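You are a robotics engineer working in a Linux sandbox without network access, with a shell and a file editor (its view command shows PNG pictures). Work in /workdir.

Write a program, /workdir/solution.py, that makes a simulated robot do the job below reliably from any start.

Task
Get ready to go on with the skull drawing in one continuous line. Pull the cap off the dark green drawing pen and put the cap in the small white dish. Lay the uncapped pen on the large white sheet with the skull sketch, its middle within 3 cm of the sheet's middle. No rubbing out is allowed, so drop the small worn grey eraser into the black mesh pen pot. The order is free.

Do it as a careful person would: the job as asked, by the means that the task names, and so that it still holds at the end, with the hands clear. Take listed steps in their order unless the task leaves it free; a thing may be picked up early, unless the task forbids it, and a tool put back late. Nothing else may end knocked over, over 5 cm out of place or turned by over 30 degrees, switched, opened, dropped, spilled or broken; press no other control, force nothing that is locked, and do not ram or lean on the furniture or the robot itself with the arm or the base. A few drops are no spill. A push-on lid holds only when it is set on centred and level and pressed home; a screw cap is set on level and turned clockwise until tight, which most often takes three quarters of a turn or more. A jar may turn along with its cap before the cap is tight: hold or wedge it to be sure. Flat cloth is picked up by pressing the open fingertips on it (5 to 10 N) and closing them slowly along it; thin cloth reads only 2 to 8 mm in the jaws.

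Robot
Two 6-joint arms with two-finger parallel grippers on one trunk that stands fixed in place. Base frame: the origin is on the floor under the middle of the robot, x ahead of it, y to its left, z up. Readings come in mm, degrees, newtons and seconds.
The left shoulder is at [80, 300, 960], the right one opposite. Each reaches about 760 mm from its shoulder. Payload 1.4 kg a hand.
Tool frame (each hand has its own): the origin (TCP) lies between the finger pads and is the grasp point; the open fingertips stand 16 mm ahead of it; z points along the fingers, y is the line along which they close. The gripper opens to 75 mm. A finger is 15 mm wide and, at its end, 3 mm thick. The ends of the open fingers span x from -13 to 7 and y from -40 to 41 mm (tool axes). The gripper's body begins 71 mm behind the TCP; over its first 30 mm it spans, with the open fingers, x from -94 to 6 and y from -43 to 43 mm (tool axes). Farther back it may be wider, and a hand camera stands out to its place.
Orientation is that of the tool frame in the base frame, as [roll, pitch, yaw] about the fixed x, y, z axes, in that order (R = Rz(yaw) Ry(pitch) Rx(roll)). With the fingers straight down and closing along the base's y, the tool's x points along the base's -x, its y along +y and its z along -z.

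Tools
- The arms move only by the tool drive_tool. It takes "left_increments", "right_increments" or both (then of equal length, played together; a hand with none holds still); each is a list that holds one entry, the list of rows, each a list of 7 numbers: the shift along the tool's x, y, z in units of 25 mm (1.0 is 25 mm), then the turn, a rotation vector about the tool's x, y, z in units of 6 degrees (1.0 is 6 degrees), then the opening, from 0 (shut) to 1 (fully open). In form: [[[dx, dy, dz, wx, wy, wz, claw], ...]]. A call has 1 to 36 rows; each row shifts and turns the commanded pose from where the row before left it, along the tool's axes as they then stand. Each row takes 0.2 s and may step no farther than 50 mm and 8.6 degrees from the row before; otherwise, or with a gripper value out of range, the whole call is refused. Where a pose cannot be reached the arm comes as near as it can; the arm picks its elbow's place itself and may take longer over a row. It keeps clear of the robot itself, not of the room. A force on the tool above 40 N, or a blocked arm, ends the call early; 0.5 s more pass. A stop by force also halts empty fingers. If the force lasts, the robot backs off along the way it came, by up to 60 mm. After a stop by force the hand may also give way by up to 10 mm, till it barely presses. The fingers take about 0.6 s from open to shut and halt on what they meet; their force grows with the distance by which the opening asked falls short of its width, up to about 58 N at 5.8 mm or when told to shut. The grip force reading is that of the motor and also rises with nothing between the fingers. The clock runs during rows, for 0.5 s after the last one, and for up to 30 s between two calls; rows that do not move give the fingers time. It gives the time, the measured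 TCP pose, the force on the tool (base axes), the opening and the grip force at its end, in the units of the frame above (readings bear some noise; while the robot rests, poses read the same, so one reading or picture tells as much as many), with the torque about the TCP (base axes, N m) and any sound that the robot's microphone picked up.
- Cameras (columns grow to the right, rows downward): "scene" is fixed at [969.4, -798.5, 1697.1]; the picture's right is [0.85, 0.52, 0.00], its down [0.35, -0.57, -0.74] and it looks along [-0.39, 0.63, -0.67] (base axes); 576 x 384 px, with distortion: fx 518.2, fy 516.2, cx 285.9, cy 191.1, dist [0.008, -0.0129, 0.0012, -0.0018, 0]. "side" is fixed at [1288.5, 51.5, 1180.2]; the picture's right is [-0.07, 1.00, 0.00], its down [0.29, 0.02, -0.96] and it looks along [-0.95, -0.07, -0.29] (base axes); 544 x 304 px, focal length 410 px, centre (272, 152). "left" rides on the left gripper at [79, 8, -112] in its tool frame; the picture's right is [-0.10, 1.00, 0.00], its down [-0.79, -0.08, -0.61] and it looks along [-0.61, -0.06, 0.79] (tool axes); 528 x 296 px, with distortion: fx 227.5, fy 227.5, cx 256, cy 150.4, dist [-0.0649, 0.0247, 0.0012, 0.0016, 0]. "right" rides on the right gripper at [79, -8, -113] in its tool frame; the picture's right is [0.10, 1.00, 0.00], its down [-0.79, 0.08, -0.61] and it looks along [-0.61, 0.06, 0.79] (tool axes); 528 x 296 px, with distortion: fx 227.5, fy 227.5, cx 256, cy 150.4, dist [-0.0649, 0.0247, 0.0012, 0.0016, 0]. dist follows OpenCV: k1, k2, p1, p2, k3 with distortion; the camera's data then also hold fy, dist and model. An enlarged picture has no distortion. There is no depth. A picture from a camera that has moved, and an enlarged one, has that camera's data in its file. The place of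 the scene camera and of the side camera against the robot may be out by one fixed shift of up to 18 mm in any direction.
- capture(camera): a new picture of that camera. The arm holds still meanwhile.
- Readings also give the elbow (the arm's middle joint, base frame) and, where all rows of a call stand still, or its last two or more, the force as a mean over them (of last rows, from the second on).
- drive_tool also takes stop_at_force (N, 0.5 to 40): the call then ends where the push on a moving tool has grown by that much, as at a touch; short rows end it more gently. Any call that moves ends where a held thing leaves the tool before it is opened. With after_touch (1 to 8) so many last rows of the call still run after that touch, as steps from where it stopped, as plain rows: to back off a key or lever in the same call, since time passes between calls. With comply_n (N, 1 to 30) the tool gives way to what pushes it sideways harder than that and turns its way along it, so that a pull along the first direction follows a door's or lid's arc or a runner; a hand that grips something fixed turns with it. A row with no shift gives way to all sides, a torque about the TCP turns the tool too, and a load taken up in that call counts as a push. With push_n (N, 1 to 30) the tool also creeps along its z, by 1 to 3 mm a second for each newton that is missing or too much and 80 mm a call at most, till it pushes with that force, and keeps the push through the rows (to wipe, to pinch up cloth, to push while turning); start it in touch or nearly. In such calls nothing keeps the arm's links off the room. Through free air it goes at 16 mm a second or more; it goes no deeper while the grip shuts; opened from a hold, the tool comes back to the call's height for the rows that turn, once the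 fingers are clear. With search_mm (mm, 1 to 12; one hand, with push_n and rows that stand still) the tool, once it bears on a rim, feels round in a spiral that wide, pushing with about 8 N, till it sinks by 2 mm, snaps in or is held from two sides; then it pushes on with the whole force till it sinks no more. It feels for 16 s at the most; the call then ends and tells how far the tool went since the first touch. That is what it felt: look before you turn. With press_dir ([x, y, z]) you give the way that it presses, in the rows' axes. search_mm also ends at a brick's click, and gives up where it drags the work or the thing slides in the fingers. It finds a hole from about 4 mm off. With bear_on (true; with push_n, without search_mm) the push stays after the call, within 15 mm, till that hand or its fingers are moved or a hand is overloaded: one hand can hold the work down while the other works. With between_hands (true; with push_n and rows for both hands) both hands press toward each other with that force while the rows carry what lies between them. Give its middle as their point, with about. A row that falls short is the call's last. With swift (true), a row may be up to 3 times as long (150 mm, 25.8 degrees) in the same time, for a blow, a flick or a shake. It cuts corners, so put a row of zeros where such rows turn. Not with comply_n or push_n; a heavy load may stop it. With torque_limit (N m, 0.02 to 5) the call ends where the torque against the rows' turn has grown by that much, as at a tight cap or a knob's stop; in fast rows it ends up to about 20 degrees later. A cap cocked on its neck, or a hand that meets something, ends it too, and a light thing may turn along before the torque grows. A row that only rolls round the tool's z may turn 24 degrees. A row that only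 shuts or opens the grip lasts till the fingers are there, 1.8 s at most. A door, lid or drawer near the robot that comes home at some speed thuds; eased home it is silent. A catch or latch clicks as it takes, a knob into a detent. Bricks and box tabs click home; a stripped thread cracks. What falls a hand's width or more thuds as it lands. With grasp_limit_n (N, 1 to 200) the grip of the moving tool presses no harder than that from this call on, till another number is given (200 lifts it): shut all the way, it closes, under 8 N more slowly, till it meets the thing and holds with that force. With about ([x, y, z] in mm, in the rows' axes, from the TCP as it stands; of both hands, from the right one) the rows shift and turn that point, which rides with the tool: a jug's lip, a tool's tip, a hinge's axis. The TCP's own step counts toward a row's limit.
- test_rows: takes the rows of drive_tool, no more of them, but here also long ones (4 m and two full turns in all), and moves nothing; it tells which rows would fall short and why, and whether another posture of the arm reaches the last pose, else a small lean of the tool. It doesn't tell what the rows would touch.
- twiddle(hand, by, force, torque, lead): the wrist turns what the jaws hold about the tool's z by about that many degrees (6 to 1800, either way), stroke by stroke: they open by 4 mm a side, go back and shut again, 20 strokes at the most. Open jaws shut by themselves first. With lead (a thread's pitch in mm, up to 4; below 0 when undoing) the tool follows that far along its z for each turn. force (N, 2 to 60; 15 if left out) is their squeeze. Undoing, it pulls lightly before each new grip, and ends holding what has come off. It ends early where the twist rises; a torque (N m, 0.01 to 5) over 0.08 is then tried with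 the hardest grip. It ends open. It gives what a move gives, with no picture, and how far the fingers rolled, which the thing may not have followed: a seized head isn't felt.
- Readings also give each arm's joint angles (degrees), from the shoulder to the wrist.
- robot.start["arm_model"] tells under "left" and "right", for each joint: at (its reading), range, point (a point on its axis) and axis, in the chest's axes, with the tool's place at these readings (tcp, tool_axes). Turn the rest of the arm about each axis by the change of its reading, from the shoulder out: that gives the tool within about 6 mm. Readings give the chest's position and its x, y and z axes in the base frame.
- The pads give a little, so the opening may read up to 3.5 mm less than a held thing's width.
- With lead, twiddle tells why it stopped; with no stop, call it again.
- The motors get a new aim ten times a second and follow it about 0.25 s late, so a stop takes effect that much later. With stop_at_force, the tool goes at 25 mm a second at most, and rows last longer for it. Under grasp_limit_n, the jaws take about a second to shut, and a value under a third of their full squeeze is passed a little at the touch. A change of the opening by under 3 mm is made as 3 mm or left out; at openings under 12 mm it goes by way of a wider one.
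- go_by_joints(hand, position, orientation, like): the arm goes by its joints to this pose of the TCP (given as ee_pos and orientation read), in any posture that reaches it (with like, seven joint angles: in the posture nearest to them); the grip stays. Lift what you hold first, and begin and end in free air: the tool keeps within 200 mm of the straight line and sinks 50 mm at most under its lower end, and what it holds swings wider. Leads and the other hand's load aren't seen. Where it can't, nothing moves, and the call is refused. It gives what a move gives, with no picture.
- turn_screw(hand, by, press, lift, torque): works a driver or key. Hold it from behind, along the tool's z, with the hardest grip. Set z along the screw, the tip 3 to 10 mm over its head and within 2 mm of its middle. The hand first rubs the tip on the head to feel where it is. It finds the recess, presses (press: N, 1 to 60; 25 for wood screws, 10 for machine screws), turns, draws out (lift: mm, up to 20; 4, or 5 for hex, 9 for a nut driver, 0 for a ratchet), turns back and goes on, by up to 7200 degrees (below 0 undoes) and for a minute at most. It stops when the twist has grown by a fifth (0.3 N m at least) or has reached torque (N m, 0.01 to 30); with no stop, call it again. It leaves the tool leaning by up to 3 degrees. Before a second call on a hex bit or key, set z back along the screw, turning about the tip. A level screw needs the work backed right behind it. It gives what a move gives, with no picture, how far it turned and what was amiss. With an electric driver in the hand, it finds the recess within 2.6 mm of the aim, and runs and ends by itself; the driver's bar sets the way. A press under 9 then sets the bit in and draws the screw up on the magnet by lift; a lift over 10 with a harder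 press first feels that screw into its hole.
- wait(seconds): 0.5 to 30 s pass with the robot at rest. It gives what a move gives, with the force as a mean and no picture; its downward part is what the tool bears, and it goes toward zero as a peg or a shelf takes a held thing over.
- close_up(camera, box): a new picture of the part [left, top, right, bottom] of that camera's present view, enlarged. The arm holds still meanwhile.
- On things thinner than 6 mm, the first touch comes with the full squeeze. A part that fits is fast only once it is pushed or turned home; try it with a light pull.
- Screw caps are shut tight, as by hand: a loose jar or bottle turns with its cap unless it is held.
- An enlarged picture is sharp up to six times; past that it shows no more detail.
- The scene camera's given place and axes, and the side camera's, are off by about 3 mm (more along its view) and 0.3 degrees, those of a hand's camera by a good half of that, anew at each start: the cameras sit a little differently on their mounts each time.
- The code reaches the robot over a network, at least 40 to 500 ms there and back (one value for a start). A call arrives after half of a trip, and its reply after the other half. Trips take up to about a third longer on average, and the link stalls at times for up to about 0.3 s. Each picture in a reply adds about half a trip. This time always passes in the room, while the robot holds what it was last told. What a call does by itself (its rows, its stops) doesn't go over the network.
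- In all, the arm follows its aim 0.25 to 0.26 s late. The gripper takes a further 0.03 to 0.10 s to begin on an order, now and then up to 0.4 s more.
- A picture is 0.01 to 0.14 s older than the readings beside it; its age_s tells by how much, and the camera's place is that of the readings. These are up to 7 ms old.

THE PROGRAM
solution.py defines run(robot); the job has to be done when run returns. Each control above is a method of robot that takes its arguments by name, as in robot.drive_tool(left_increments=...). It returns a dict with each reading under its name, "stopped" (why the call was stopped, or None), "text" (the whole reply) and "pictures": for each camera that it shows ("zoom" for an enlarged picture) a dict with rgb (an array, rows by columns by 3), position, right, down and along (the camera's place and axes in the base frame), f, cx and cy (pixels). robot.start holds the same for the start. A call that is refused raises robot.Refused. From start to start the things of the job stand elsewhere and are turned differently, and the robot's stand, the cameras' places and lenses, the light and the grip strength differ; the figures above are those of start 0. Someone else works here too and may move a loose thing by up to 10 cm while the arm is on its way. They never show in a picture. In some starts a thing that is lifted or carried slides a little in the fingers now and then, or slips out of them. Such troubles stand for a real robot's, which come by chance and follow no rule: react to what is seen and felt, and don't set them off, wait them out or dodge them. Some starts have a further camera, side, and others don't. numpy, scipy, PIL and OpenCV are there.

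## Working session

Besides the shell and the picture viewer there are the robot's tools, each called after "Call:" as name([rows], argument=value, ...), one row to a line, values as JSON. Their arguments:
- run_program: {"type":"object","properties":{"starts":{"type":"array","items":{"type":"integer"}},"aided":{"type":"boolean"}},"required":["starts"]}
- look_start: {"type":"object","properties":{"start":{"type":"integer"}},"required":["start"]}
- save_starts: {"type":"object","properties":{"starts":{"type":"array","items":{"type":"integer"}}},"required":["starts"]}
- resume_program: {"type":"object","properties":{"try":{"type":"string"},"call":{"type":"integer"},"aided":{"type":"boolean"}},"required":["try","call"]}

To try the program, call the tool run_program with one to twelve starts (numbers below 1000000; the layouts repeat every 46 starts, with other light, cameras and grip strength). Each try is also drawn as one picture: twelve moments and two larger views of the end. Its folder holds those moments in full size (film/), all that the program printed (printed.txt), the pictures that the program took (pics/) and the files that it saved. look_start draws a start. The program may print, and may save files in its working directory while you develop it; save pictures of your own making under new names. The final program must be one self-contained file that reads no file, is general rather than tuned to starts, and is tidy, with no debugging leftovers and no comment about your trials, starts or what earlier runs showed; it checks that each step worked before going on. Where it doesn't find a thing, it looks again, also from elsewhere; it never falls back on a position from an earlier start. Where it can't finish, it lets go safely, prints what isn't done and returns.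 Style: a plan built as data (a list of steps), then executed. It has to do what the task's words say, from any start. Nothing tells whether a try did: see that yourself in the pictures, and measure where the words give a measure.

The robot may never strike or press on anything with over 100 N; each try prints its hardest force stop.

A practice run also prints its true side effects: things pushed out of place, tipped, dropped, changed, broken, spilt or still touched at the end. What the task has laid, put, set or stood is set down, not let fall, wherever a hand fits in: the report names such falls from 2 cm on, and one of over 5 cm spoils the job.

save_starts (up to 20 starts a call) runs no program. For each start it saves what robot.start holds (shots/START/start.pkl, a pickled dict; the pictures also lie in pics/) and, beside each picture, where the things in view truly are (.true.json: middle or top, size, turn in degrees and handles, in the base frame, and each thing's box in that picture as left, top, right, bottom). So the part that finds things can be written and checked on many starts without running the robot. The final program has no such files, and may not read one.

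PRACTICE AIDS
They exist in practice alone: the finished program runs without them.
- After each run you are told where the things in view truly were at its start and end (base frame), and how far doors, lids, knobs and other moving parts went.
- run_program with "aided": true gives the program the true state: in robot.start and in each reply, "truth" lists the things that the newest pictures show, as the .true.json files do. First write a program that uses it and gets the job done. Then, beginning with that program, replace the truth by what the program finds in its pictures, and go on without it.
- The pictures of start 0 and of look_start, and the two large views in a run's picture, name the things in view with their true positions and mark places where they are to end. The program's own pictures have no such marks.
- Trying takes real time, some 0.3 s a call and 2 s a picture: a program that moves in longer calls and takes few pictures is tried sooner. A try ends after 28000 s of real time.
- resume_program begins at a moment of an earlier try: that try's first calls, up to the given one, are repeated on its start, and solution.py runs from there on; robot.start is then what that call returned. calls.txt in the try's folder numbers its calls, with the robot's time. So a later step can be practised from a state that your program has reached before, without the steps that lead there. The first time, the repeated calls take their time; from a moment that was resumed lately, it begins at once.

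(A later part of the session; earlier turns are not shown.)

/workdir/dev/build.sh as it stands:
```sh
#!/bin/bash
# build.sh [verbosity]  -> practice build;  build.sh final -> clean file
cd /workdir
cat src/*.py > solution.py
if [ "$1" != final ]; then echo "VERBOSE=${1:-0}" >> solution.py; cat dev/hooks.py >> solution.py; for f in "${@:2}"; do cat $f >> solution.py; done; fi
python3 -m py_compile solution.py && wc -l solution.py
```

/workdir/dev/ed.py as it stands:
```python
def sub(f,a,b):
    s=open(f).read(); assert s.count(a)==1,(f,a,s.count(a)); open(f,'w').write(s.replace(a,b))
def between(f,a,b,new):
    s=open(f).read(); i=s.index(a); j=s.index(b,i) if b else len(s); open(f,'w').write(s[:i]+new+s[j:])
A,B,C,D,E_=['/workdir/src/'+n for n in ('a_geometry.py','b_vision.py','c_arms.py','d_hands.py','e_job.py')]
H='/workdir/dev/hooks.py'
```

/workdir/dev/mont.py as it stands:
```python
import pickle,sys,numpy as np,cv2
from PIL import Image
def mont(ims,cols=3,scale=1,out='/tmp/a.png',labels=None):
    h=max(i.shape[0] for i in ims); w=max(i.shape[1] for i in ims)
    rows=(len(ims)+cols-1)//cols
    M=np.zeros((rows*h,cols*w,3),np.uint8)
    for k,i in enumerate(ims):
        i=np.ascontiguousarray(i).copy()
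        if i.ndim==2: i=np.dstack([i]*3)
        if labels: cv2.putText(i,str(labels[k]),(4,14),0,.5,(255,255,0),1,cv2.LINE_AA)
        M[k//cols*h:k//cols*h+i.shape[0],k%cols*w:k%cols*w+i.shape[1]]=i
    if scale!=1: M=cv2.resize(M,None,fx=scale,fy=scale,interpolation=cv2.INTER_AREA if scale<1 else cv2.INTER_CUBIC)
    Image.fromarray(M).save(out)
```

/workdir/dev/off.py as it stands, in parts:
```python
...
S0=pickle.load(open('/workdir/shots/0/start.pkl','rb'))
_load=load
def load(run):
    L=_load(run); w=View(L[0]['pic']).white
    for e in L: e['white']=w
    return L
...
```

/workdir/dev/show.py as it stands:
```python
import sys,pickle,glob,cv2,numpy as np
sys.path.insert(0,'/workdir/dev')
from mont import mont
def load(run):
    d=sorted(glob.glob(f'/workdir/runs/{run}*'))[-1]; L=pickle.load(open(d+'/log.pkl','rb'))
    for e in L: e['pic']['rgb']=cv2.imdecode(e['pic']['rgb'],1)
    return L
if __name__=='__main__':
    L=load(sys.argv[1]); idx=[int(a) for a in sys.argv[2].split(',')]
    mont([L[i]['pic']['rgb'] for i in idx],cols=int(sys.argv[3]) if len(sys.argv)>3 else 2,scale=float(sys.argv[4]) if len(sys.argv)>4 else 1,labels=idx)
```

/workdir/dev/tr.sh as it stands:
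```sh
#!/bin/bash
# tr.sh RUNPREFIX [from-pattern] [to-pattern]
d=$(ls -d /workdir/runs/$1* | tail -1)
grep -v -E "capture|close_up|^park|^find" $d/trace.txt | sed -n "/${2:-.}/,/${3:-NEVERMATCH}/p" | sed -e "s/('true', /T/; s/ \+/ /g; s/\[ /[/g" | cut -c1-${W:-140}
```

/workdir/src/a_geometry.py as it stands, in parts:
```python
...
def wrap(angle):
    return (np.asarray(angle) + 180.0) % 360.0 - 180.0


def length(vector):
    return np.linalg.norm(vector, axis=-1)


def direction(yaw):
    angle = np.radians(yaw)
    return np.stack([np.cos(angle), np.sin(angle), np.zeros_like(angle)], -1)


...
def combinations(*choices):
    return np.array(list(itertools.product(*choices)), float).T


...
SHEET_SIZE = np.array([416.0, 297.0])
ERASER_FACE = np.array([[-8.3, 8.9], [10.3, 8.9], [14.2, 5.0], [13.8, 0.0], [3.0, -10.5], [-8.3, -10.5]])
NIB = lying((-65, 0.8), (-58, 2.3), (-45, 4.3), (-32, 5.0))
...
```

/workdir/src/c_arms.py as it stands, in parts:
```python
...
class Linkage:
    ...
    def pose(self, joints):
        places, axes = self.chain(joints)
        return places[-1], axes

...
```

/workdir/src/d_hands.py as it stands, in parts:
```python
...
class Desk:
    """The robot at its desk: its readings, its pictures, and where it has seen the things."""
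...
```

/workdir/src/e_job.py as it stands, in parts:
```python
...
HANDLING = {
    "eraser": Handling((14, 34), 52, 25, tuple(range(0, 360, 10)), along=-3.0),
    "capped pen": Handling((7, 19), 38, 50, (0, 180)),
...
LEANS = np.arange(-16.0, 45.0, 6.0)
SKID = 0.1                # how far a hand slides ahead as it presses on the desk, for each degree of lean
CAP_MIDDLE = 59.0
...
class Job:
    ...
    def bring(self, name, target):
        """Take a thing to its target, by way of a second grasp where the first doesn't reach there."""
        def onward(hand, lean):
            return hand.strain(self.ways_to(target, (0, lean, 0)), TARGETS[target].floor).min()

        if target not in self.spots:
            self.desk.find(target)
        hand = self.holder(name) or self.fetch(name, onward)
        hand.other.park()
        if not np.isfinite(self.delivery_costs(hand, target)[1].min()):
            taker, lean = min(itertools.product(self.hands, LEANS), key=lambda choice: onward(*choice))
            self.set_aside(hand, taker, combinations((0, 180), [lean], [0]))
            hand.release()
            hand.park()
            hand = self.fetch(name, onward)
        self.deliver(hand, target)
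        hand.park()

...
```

```bash
cd /workdir && cat > dev/grasp.py <<'EOF'
exec(open('/workdir/dev/off.py').read())
import re,os
cv2.setNumThreads(1)
runs=sorted(d.split('/')[-1] for p in sys.argv[1:] for d in glob.glob('/workdir/runs/'+p+'*'))
for run in runs:
    if not os.path.exists(f'/workdir/runs/{run}/trace.txt'): continue
    L=_load(run); lines=open(f'/workdir/runs/{run}/trace.txt').read().split('\n')
    for k,l in enumerate(lines):
        if "'grasp_limit_n': 25" not in l: continue
        def parse(l):
            n=int(l.split()[0]); p=np.array(re.search(r'\[(.*?)\]',l).group(1).split(),float); return n,p,float(re.search(r'lean (\S+)',l).group(1))
        n,p,lean=parse(l); _,p0,lean0=parse(lines[k-1])
        e=[e for e in L if e['n']<n and e['cam']!='scene'][-1]
        d=Desk(types.SimpleNamespace(start={**S0,**e['read']})); d.calibration.state=e['state']; h=d.hands[e['cam']=='right']; R=h.pose[1]
        side=R[:,1]*[1,1,0]; side/=length(side); fw=np.cross(side,UP)
        s=[x for x in lines[:k] if 'see eraser' in x and 'None' not in x.split("('true")[0]][-1]
        s=np.array(re.search(r'\[(.*?)\]',s).group(1).split(),float); last=s*[1,1,0]
        nip=lambda p,lean:p*[1,1,0]+fw*11*np.sin(np.radians(lean))
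        aim=last+HANDLING['eraser'].along*direction(s[2])
        print(run[-11:],h.name[0],'lean %2.0f head %4.0f facing %4.0f'%(lean,np.degrees(np.arctan2(fw[1],fw[0])),wrap(np.degrees(np.arctan2(fw[1],fw[0]))-s[2])),'nip-aim before %4.1f %4.1f'%((nip(p0,lean0)-aim)@fw,(nip(p0,lean0)-aim)@side),'after %4.1f %4.1f'%((nip(p,lean)-aim)@fw,(nip(p,lean)-aim)@side),'z',p[2],'w',re.search(r' w (\S+)',l).group(1))
EOF
OMP_NUM_THREADS=1 timeout 500 python3 dev/grasp.py 013 014 015 021 022 024 2>&1 | tail -70
```

```text
013_start0 r lean 45 head   63 facing  180 nip-aim before  0.7 -1.2 after  3.7 -1.1 z 764.5 w 20.2
013_start11 l lean 46 head  -49 facing  -87 nip-aim before  3.5  0.8 after  6.9  1.1 z 765.3 w 0.0
013_start11 l lean 44 head  -25 facing  -90 nip-aim before -0.2  1.7 after  2.1  1.7 z 765.1 w 20.7
013_start14 l lean 45 head  -84 facing  180 nip-aim before  2.4  3.1 after  2.6  2.7 z 766.4 w 19.1
013_start16 r lean 45 head   81 facing   71 nip-aim before  0.8 -2.8 after  2.3 -4.5 z 765.6 w 22.5
013_start17 r lean  8 head   79 facing  174 nip-aim before -0.0  0.2 after  0.9 -0.1 z 768.6 w 20.7
013_start18 r lean 32 head  -15 facing  180 nip-aim before  1.5 -0.4 after  2.4 -0.1 z 768.9 w 19.2
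013_start19 r lean 45 head  -21 facing -169 nip-aim before  0.2  0.3 after  2.1  2.5 z 768.3 w 20.2
013_start2 r lean  8 head  -42 facing   -0 nip-aim before -0.3  1.3 after  0.0  1.2 z 768.0 w 19.8
014_start46 r lean 45 head   62 facing  179 nip-aim before -4.0  0.2 after -3.6 -1.1 z 766.8 w 19.0
014_start47 r lean 15 head   67 facing   -1 nip-aim before  0.7 -0.7 after  1.1  1.1 z 770.5 w 19.7
014_start48 r lean  8 head  -39 facing   -3 nip-aim before  0.5  2.3 after -0.3  1.0 z 767.4 w 19.4
014_start49 r lean 14 head  -24 facing   40 nip-aim before -2.1 -0.8 after -0.7 -0.9 z 771.9 w 20.6
014_start50 r lean 20 head   84 facing -180 nip-aim before -0.8  1.9 after -0.7 -0.2 z 766.2 w 19.4
014_start51 r lean 14 head   43 facing  180 nip-aim before  0.5  0.3 after  1.8  0.4 z 765.5 w 20.0
014_start52 r lean  8 head  -59 facing    0 nip-aim before  0.1 -0.7 after  0.1 -0.5 z 766.5 w 19.7
014_start53 r lean  8 head    1 facing  180 nip-aim before -1.4  0.2 after  0.3  0.6 z 769.2 w 19.4
014_start54 r lean 45 head   23 facing  180 nip-aim before -2.9 -0.3 after  0.4  1.6 z 765.5 w 19.8
014_start55 r lean 27 head   -2 facing    4 nip-aim before -2.6 -0.6 after -0.4  0.3 z 769.0 w 19.1
014_start56 r lean 45 head   51 facing  179 nip-aim before -1.2 -0.8 after  0.9 -0.6 z 765.3 w 20.0
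014_start57 l lean 45 head  -49 facing  -87 nip-aim before -4.7 -0.8 after -1.2 -0.8 z 765.0 w 22.0
015_start58 r lean  8 head  106 facing -180 nip-aim before  0.9 -4.2 after  1.0 -0.2 z 768.1 w 19.8
015_start61 r lean 27 head   -5 facing  180 nip-aim before  0.9 -0.3 after  2.3  0.6 z 769.5 w 19.7
015_start62 r lean 44 head   81 facing   73 nip-aim before -2.3 -2.2 after -2.5 -3.0 z 767.2 w 20.4
015_start63 r lean  8 head   73 facing -180 nip-aim before  0.9 -2.7 after  1.5  0.1 z 765.8 w 19.7
015_start63 r lean 46 head   20 facing  -27 nip-aim before -1.1 -0.1 after  3.9  0.8 z 764.2 w 24.1
21_start101 r lean 27 head   -0 facing   -0 nip-aim before -0.6 -0.0 after -0.1  0.8 z 767.7 w 19.4
21_start146 r lean 45 head   28 facing  177 nip-aim before -0.8  1.6 after -0.4  2.0 z 770.7 w 19.1
021_start59 r lean  8 head   51 facing -177 nip-aim before -1.3  1.5 after  0.3  0.2 z 767.1 w 19.7
021_start60 l lean 14 head  -85 facing -177 nip-aim before -1.3  0.0 after -1.1 -1.4 z 767.8 w 19.4
021_start65 r lean 44 head  -22 facing -170 nip-aim before -4.7 -0.0 after -2.3  2.0 z 765.6 w 20.4
022_start3 r lean 14 head  -25 facing   45 nip-aim before -2.5 -0.6 after -1.4 -1.3 z 768.4 w 20.6
022_start4 r lean 20 head   84 facing -180 nip-aim before -0.3 -0.1 after -0.0 -1.4 z 767.0 w 19.9
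022_start4 r lean 32 head   67 facing -133 nip-aim before -1.3  0.8 after  0.2  0.1 z 767.6 w 20.3
022_start62 r lean 44 head   85 facing   74 nip-aim before -4.1 -1.9 after -6.1 -5.1 z 766.4 w 0.0
022_start62 r lean 26 head   -6 facing   -0 nip-aim before -3.5 -1.1 after  0.0  1.2 z 768.0 w 19.2
022_start7 r lean 14 head    1 facing  180 nip-aim before -2.2 -0.2 after -0.7  0.2 z 767.3 w 19.4
24_start102 r lean 45 head   55 facing -171 nip-aim before -3.5 -0.1 after -2.3 -0.0 z 768.5 w 19.1
24_start108 r lean 44 head   86 facing   76 nip-aim before -3.1  1.0 after -3.8  1.1 z 768.6 w 0.0
24_start108 r lean 45 head   90 facing   81 nip-aim before -4.3  1.3 after -3.1 -1.6 z 768.5 w 0.0
24_start108 r lean 45 head   89 facing   51 nip-aim before -4.3 -3.1 after -3.0 -3.2 z 769.0 w 0.0
24_start108 r lean 45 head   80 facing   50 nip-aim before -3.9 -3.5 after -2.8 -4.7 z 769.2 w 20.2
024_start64 r lean 46 head   -7 facing  176 nip-aim before -1.1  2.7 after  1.6  2.4 z 764.6 w 20.0
024_start65 r lean 45 head  -22 facing -170 nip-aim before -2.7  1.5 after -1.7 -0.0 z 765.1 w 20.4
024_start92 r lean 45 head   63 facing -174 nip-aim before -2.5 -0.1 after -4.0 -2.2 z 767.2 w 19.0
024_start93 r lean 21 head   68 facing    6 nip-aim before -0.4 -0.3 after -0.1  0.3 z 770.0 w 19.4
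024_start94 r lean  8 head  -39 facing   -3 nip-aim before -0.6  0.6 after  0.6  2.5 z 769.8 w 19.3
024_start95 r lean 14 head  -25 facing   39 nip-aim before -1.8 -0.7 after -1.4 -1.5 z 766.3 w 20.6
024_start96 r lean 20 head   84 facing -177 nip-aim before -1.6 -1.2 after -1.2 -0.2 z 768.8 w 19.2
024_start97 r lean  8 head  -45 facing   91 nip-aim before  0.4 -1.3 after  0.6 -0.6 z 768.4 w 21.8
024_start98 r lean  8 head  -41 facing   -0 nip-aim before -0.3 -0.0 after -0.9 -0.8 z 768.9 w 19.5
024_start99 r lean  8 head    1 facing  180 nip-aim before -0.6  0.3 after  0.2 -0.4 z 765.2 w 19.5
```

```bash
cd /workdir && python3 - <<'EOF'
exec(open('dev/ed.py').read())
sub(A,"ERASER_FACE = np.array([[-8.3, 8.9], [10.3, 8.9], [14.2, 5.0], [13.8, 0.0], [3.0, -10.5], [-8.3, -10.5]])",
 "ERASER_FACE = np.array([[12.2, -0.4], [-1.0, -13.6], [-6.5, -13.6], [-9.8, -9.8], [-9.5, 5.3], [-1.6, 13.3]])")
sub(E_,"tuple(range(0, 360, 10)), along=-3.0)","tuple(range(5, 360, 10)), along=4.2)")
sub(E_,"SKID = 0.1                #","SKID = 0.07               #")
sub(E_,"combinations((0, 180), [lean], [0]))","combinations(hand.load.grip[0] + [0, 180], [lean], [0]))")
EOF
grep -n "grip\[0\] +" src/e_job.py; W=170 dev/tr.sh 024_start95 "pull the cap off the pen$" | grep -v "see \(dish\|pot\|sheet\)" | head -90
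```

```text
293:            self.set_aside(hand, taker, combinations(hand.load.grip[0] + [0, 180], [lean], [0]))
== STEP pull the cap off the pen
 see capped pen pic 22 [381.2 50.3 -137.8] 0.73/1.00 T[376.0, 48.0, 756.0])
 see capped pen pic 23 [378.4 48.3 -137.8] 0.87/1.00 T[376.0, 48.0, 756.0])
take right capped pen
 44 48.8 r n1 [301.5 -480.6 948. ] lean 0.4 roll -0.4 lag [-1.5 0.6 2. ] F [3.3, -1.7, 0.5] w 38.4 0.2 
 45 52.5 r n15 [283.8 -36.7 885. ] lean 41.2 roll 0.0 lag [0.5 -0.2 1.2] F [4.0, 2.1, 1.6] w 38.4 0.1 
 cal r True [0.7 -0.2 -0.4] s [3.1 4.5 -10.6]
 see capped pen pic 24 [380.8 48.9 -137.6] 0.84/1.00 T[376.0, 48.0, 756.0])
 48 56.1 r n9 [325.3 -2.1 808.6] lean 42.3 roll -0.1 lag [2.6 2. -0. ] F [-2.7, -0.7, 2.3] w 38.4 0.0 
 cal r True [-0.6 0.4 0.4] s [2.9 4.1 -10.9]
 see capped pen pic 26 [380.5 48.4 -137.8] 0.82/1.00 T[376.0, 48.0, 756.0])
 50 58.1 r n3 [327.6 2.1 783.4] lean 42.5 roll -0.1 lag [1.7 -0.4 -2.4] F [-3.8, -2.3, 2.0] w 38.4 0.1 
 cal r True [0.3 -0.1 0.3] s [2.7 3.8 -11.4]
 see capped pen pic 27 None T[376.0, 48.0, 756.0])
 see capped pen pic 28 [381.4 48.9 -137.8] 0.70/0.96 T[376.0, 48.0, 756.0])
 53 60.2 r n1 [327.1 -1.3 781.7] lean 42.3 roll 0.2 lag [-0.8 -1.6 -3.8] F [1.0, 1.4, 1.0] w 38.4 0.1 
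 54 61.1 r n1 [324.5 -3.6 779.6] lean 42.0 roll 0.2 lag [-0.6 -0.6 -3.1] F [0.2, 1.5, 2.6] w 38.4 0.1 
 55 62.2 r n2 [324.2 -2.8 766.5] lean 41.9 roll -0.1 lag [-0.4 -0.4 -5.3] F [-0.7, -2.0, 4.7] w 38.4 0.0 
 56 63.2 r n1 [324. -2.5 766.3] lean 42.1 roll -0.1 lag [-0.2 -0.7 -10.1] F [-1.9, -2.8, 9.6] w 38.2 0.0 
 57 64.9 r n1 [325.6 -1. 765.9] lean 42.6 roll 0.0 lag [-1.8 -2.2 -9.7] F [-1.7, -2.2, 6.6] w 13.7 47.5 {'grasp_limit_n': 50} 
 58 66.4 r n4 [323.6 -3.9 803. ] lean 41.6 roll -0.2 lag [2.1 2.9 5.9] F [-0.5, 1.2, -3.4] w 13.7 47.9 
set_aside right left
 59 68.5 r n6 [380.3 10.2 808.3] lean 42.4 roll -0.4 lag [0.9 -0.1 -2. ] F [-3.8, -2.9, 1.6] w 13.7 47.8 
 cal r True [-0.5 0.5 0.6] s [2.8 3.6 -11.2]
 61 70.6 r n3 [379.1 9.5 779.8] lean 41.3 roll 0.7 lag [3. 0.5 -1.8] F [-4.2, -2.4, 2.8] w 13.7 47.5 
 62 71.7 r n2 [384.2 11.9 767.3] lean 42.2 roll -0.2 lag [-0. -1.4 -4.9] F [1.5, 1.6, 1.2] w 13.7 47.8 
 63 72.6 r n1 [385.1 13.3 766.1] lean 42.6 roll -0.4 lag [-1. -2.9 -8.7] F [-1.0, -0.7, 6.8] w 13.7 47.5 
take left capped pen
 64 73.8 l n1 [303.2 482. 947.7] lean 1.5 roll 0.2 lag [0.3 0.7 1. ] F [1.7, 1.3, 0.2] w 37.9 0.1 
 65 79.2 l n23 [414. 130.3 859.6] lean 36.6 roll 0.3 lag [-1. -1.5 -2.9] F [3.9, 0.6, 1.8] w 37.9 0.1 
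 cal l True [-4.6 -1.6 -0.5] s [2.7 2.4 -12. ]
 see capped pen pic 30 [404.5 80.5 -105. ] 0.83/0.68 T[401.0, 84.0, 758.0])
 68 82.1 l n5 [411.8 104.5 808.2] lean 36.9 roll 0.2 lag [-2.4 -1.4 -4.6] F [1.7, -0.8, 1.5] w 37.9 0.0 
 cal l True [0.1 0.4 -0.6] s [2.7 2.3 -12.2]
 see capped pen pic 32 [403.8 80. -104.9] 0.83/0.78 T[401.0, 84.0, 758.0])
 70 84.2 l n3 [409.9 104.1 781. ] lean 36.8 roll -0.1 lag [-2.5 -1.6 -3.9] F [-2.6, 1.8, 2.2] w 37.9 0.0 
 cal l True [0.1 -0.2 -0.2] s [2.6 2.2 -12.4]
 see capped pen pic 33 [403.5 78.4 -104.9] 0.85/0.75 T[401.0, 84.0, 758.0])
 72 86.0 l n2 [411.2 103.9 766.9] lean 37.3 roll 0.2 lag [-3.1 0.3 -6.1] F [-0.4, -0.1, 3.5] w 37.9 0.1 
 73 86.9 l n1 [411. 103.8 766.7] lean 37.6 roll 0.1 lag [-3.2 0.5 -11. ] F [-1.0, 0.4, 4.9] w 37.9 0.1 
 74 88.6 l n1 [410.7 103.5 766.7] lean 37.8 roll -0.0 lag [-2.9 0.8 -11. ] F [-1.9, 1.0, 5.5] w 10.7 43.8 {'grasp_limit_n': 50} 
pull_apart right left
 75 90.3 l n5 [407.7 103.4 798.9] lean 38.2 roll -0.7 lag [2.9 0.1 7.8] F [1.3, -0.9, -2.6] w 10.7 43.9 
 75 90.3 r n5 [383.5 12.5 800.2] lean 42.4 roll -0.0 lag [3.1 0.3 6. ] F [-0.2, -0.2, -2.5] w 13.7 47.7 
 76 91.7 l n3 [410.3 105.2 808.6] lean 38.7 roll 0.5 lag [3.1 9.1 2.9] F [1.8, -4.2, -0.6] w 10.7 43.8 
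 76 91.7 r n3 [385.6 11. 810.1] lean 44.4 roll -1.3 lag [-1.9 -8.8 -0.8] F [5.8, 7.8, -3.0] w 13.7 47.5 
 77 93.0 l n3 [410. 106.8 812.9] lean 39.9 roll 0.5 lag [6. 18.3 0.4] F [-3.6, -4.8, -1.8] w 10.7 44.3 
 77 93.0 r n3 [385.5 10.2 817. ] lean 45.5 roll -1.0 lag [-5.1 -18.5 -7.5] F [2.5, 6.4, -2.4] w 13.5 46.4 
 78 94.8 l n3 [414.8 134.2 811.3] lean 35.0 roll -1.2 lag [4.1 1.7 6.8] F [0.9, -0.5, -0.4] w 0.0 43.3 stopped in row 3 (left hand): the held thing left the tool; the com
 78 94.8 r n3 [373.2 -17.4 803.6] lean 39.2 roll 0.6 lag [3.4 -1.7 6. ] F [-0.4, -0.1, -1.0] w 13.5 45.4 stopped in row 3 (left hand): the held thing left the tool; the c
!! call 78 pull_apart it slipped out of the fingers
let_go
 79 97.2 l n4 [414.7 134. 811.3] lean 35.0 roll -1.2 lag [0.1 0.2 0. ] F [-0.5, -0.6, -0.9] w 13.0 0.1 
 80 102.4 l n22 [299.7 477.7 945.4] lean 0.7 roll -0.3 lag [0.3 2.2 4.6] F [1.9, 2.4, -0.7] w 13.0 0.1 
set_aside right
 81 103.6 r n2 [401.6 -6.5 808.8] lean 41.8 roll -0.4 lag [0.9 1.2 -2.5] F [-4.0, -1.5, 1.3] w 13.3 45.5 
 cal r True [-0.4 0.2 0.1] s [2.7 2. -12.3]
 83 105.6 r n3 [403.6 -4.6 781.4] lean 42.1 roll 0.0 lag [-0.4 0.3 -3.8] F [-3.2, -2.4, 1.5] w 13.3 46.2 
 84 107.3 r n2 [407.8 -1.2 770.2] lean 43.2 roll -0.5 lag [-5.9 -3.8 -9.7] F [-1.4, -0.6, 3.1] w 12.2 46.9 
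 85 108.2 r n1 [407.6 -0.1 769.6] lean 43.5 roll -0.6 lag [-5.8 -5. -14.1] F [0.2, -0.8, 6.1] w 12.2 47.1 
 86 109.3 r n2 [407.9 -0.4 770.7] lean 43.5 roll -0.6 lag [-5.8 -4.5 -3.2] F [0.7, 1.0, -1.5] w 12.2 47.1 
 87 110.9 r n4 [402.3 -4.2 766.5] lean 42.4 roll 0.4 lag [-0.2 -0.7 0.9] F [-0.1, 0.5, -0.3] w 24.1 0.1 
 88 112.6 r n5 [398.9 -6. 808.1] lean 41.9 roll 0.9 lag [3.4 1.7 6.8] F [-1.1, -0.2, -3.9] w 24.1 0.2 
 89 117.5 r n21 [299.3 -477.6 945.2] lean 0.8 roll 0.4 lag [0.7 -2.5 4.7] F [-1.3, 0.5, -2.5] w 24.1 0.1 
 see pen pic 35 [433.8 57.1 -116.6] 0.74/1.00 T[434.0, 67.0, 756.0])
 see pen pic 36 [429.9 50.1 -115.9] 0.62/1.00 T[434.0, 67.0, 756.0])
== check pull the cap off the pen False
== STEP pull the cap off the pen
 see capped pen pic 37 [438.2 65.9 -116.9] 0.78/1.00 T[434.0, 67.0, 756.0])
 see capped pen pic 38 [437.3 65.1 -116.6] 0.74/1.00 T[434.0, 67.0, 756.0])
take right capped pen
 94 120.4 r n1 [299.4 -478.3 946.6] lean 0.5 roll 0.3 lag [0.6 -1.8 3.3] F [2.7, -1.2, -0.5] w 38.1 0.1 
 95 124.3 r n16 [382.4 -50.6 883.5] lean 41.5 roll 0.2 lag [-1.9 2.1 2.7] F [6.6, 3.6, 0.1] w 38.1 0.0 
 cal r True [0.3 -0. -0.3] s [2.7 2. -11.9]
 see capped pen pic 39 [438.6 67.6 -116.6] 0.84/1.00 T[434.0, 67.0, 756.0])
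 98 128.0 r n9 [402.8 1.7 810.4] lean 42.3 roll -0.2 lag [1.6 3.7 -0.9] F [-3.8, -3.4, 1.6] w 38.1 0.0 
 cal r True [0.8 -2.2 -0.1] s [2.7 1.9 -11.9]
 see capped pen pic 41 [437.7 66.6 -116.9] 0.82/1.00 T[434.0, 67.0, 756.0])
 100 130.0 r n3 [408.4 5.5 784.9] lean 42.6 roll -0.4 lag [-2. 0.2 -4.8] F [-1.4, -2.0, 3.5] w 38.1 0.0 
 cal r True [0.5 -0.3 0.2] s [2.6 1.7 -12. ]
 see capped pen pic 42 None T[434.0, 67.0, 756.0])
 see capped pen pic 43 [437. 63.5 -116.6] 0.77/0.89 T[434.0, 67.0, 756.0])
 103 132.2 r n2 [401.2 -4.1 776. ] lean 41.5 roll 0.2 lag [-0.5 -0.8 -0.4] F [-2.6, -1.0, 0.6] w 38.1 0.0 
 104 133.1 r n1 [404. -3.6 770. ] lean 42.5 roll -0.3 lag [-1.8 -2.2 -6.1] F [0.2, 1.0, 2.3] w 38.1 0.0 
 105 134.0 r n1 [403.8 -3.9 766.3] lean 42.4 roll -0.2 lag [-1.7 -1.9 -7.4] F [-1.3, -0.3, 4.8] w 38.1 0.1 
 106 134.9 r n1 [404.1 -4.2 765.9] lean 42.7 roll 0.1 lag [-2.1 -1.7 -12. ] F [-4.1, -4.8, 8.8] w 37.9 0.1 
 107 136.5 r n1 [407. -0.8 765.8] lean 43.9 roll -0.2 lag [-5. -5.1 -11.9] F [-1.6, -2.8, 5.6] w 15.1 48.6 {'grasp_limit_n': 50} 
 108 138.0 r n4 [405.9 -3.4 801.3] lean 43.1 roll -0.1 lag [1.1 2.6 7.6] F [1.3, 2.0, -3.1] w 14.8 46.5 
set_aside right left
 109 139.3 r n2 [381.7 6.2 799.3] lean 41.2 roll 0.1 lag [-0.5 3.8 6.9] F [3.8, 1.9, -3.7] w 14.8 46.6 
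```

```bash
cd /workdir && dev/build.sh 0 && wc -l solution.py
```

```text
1597 solution.py
1597 solution.py
```

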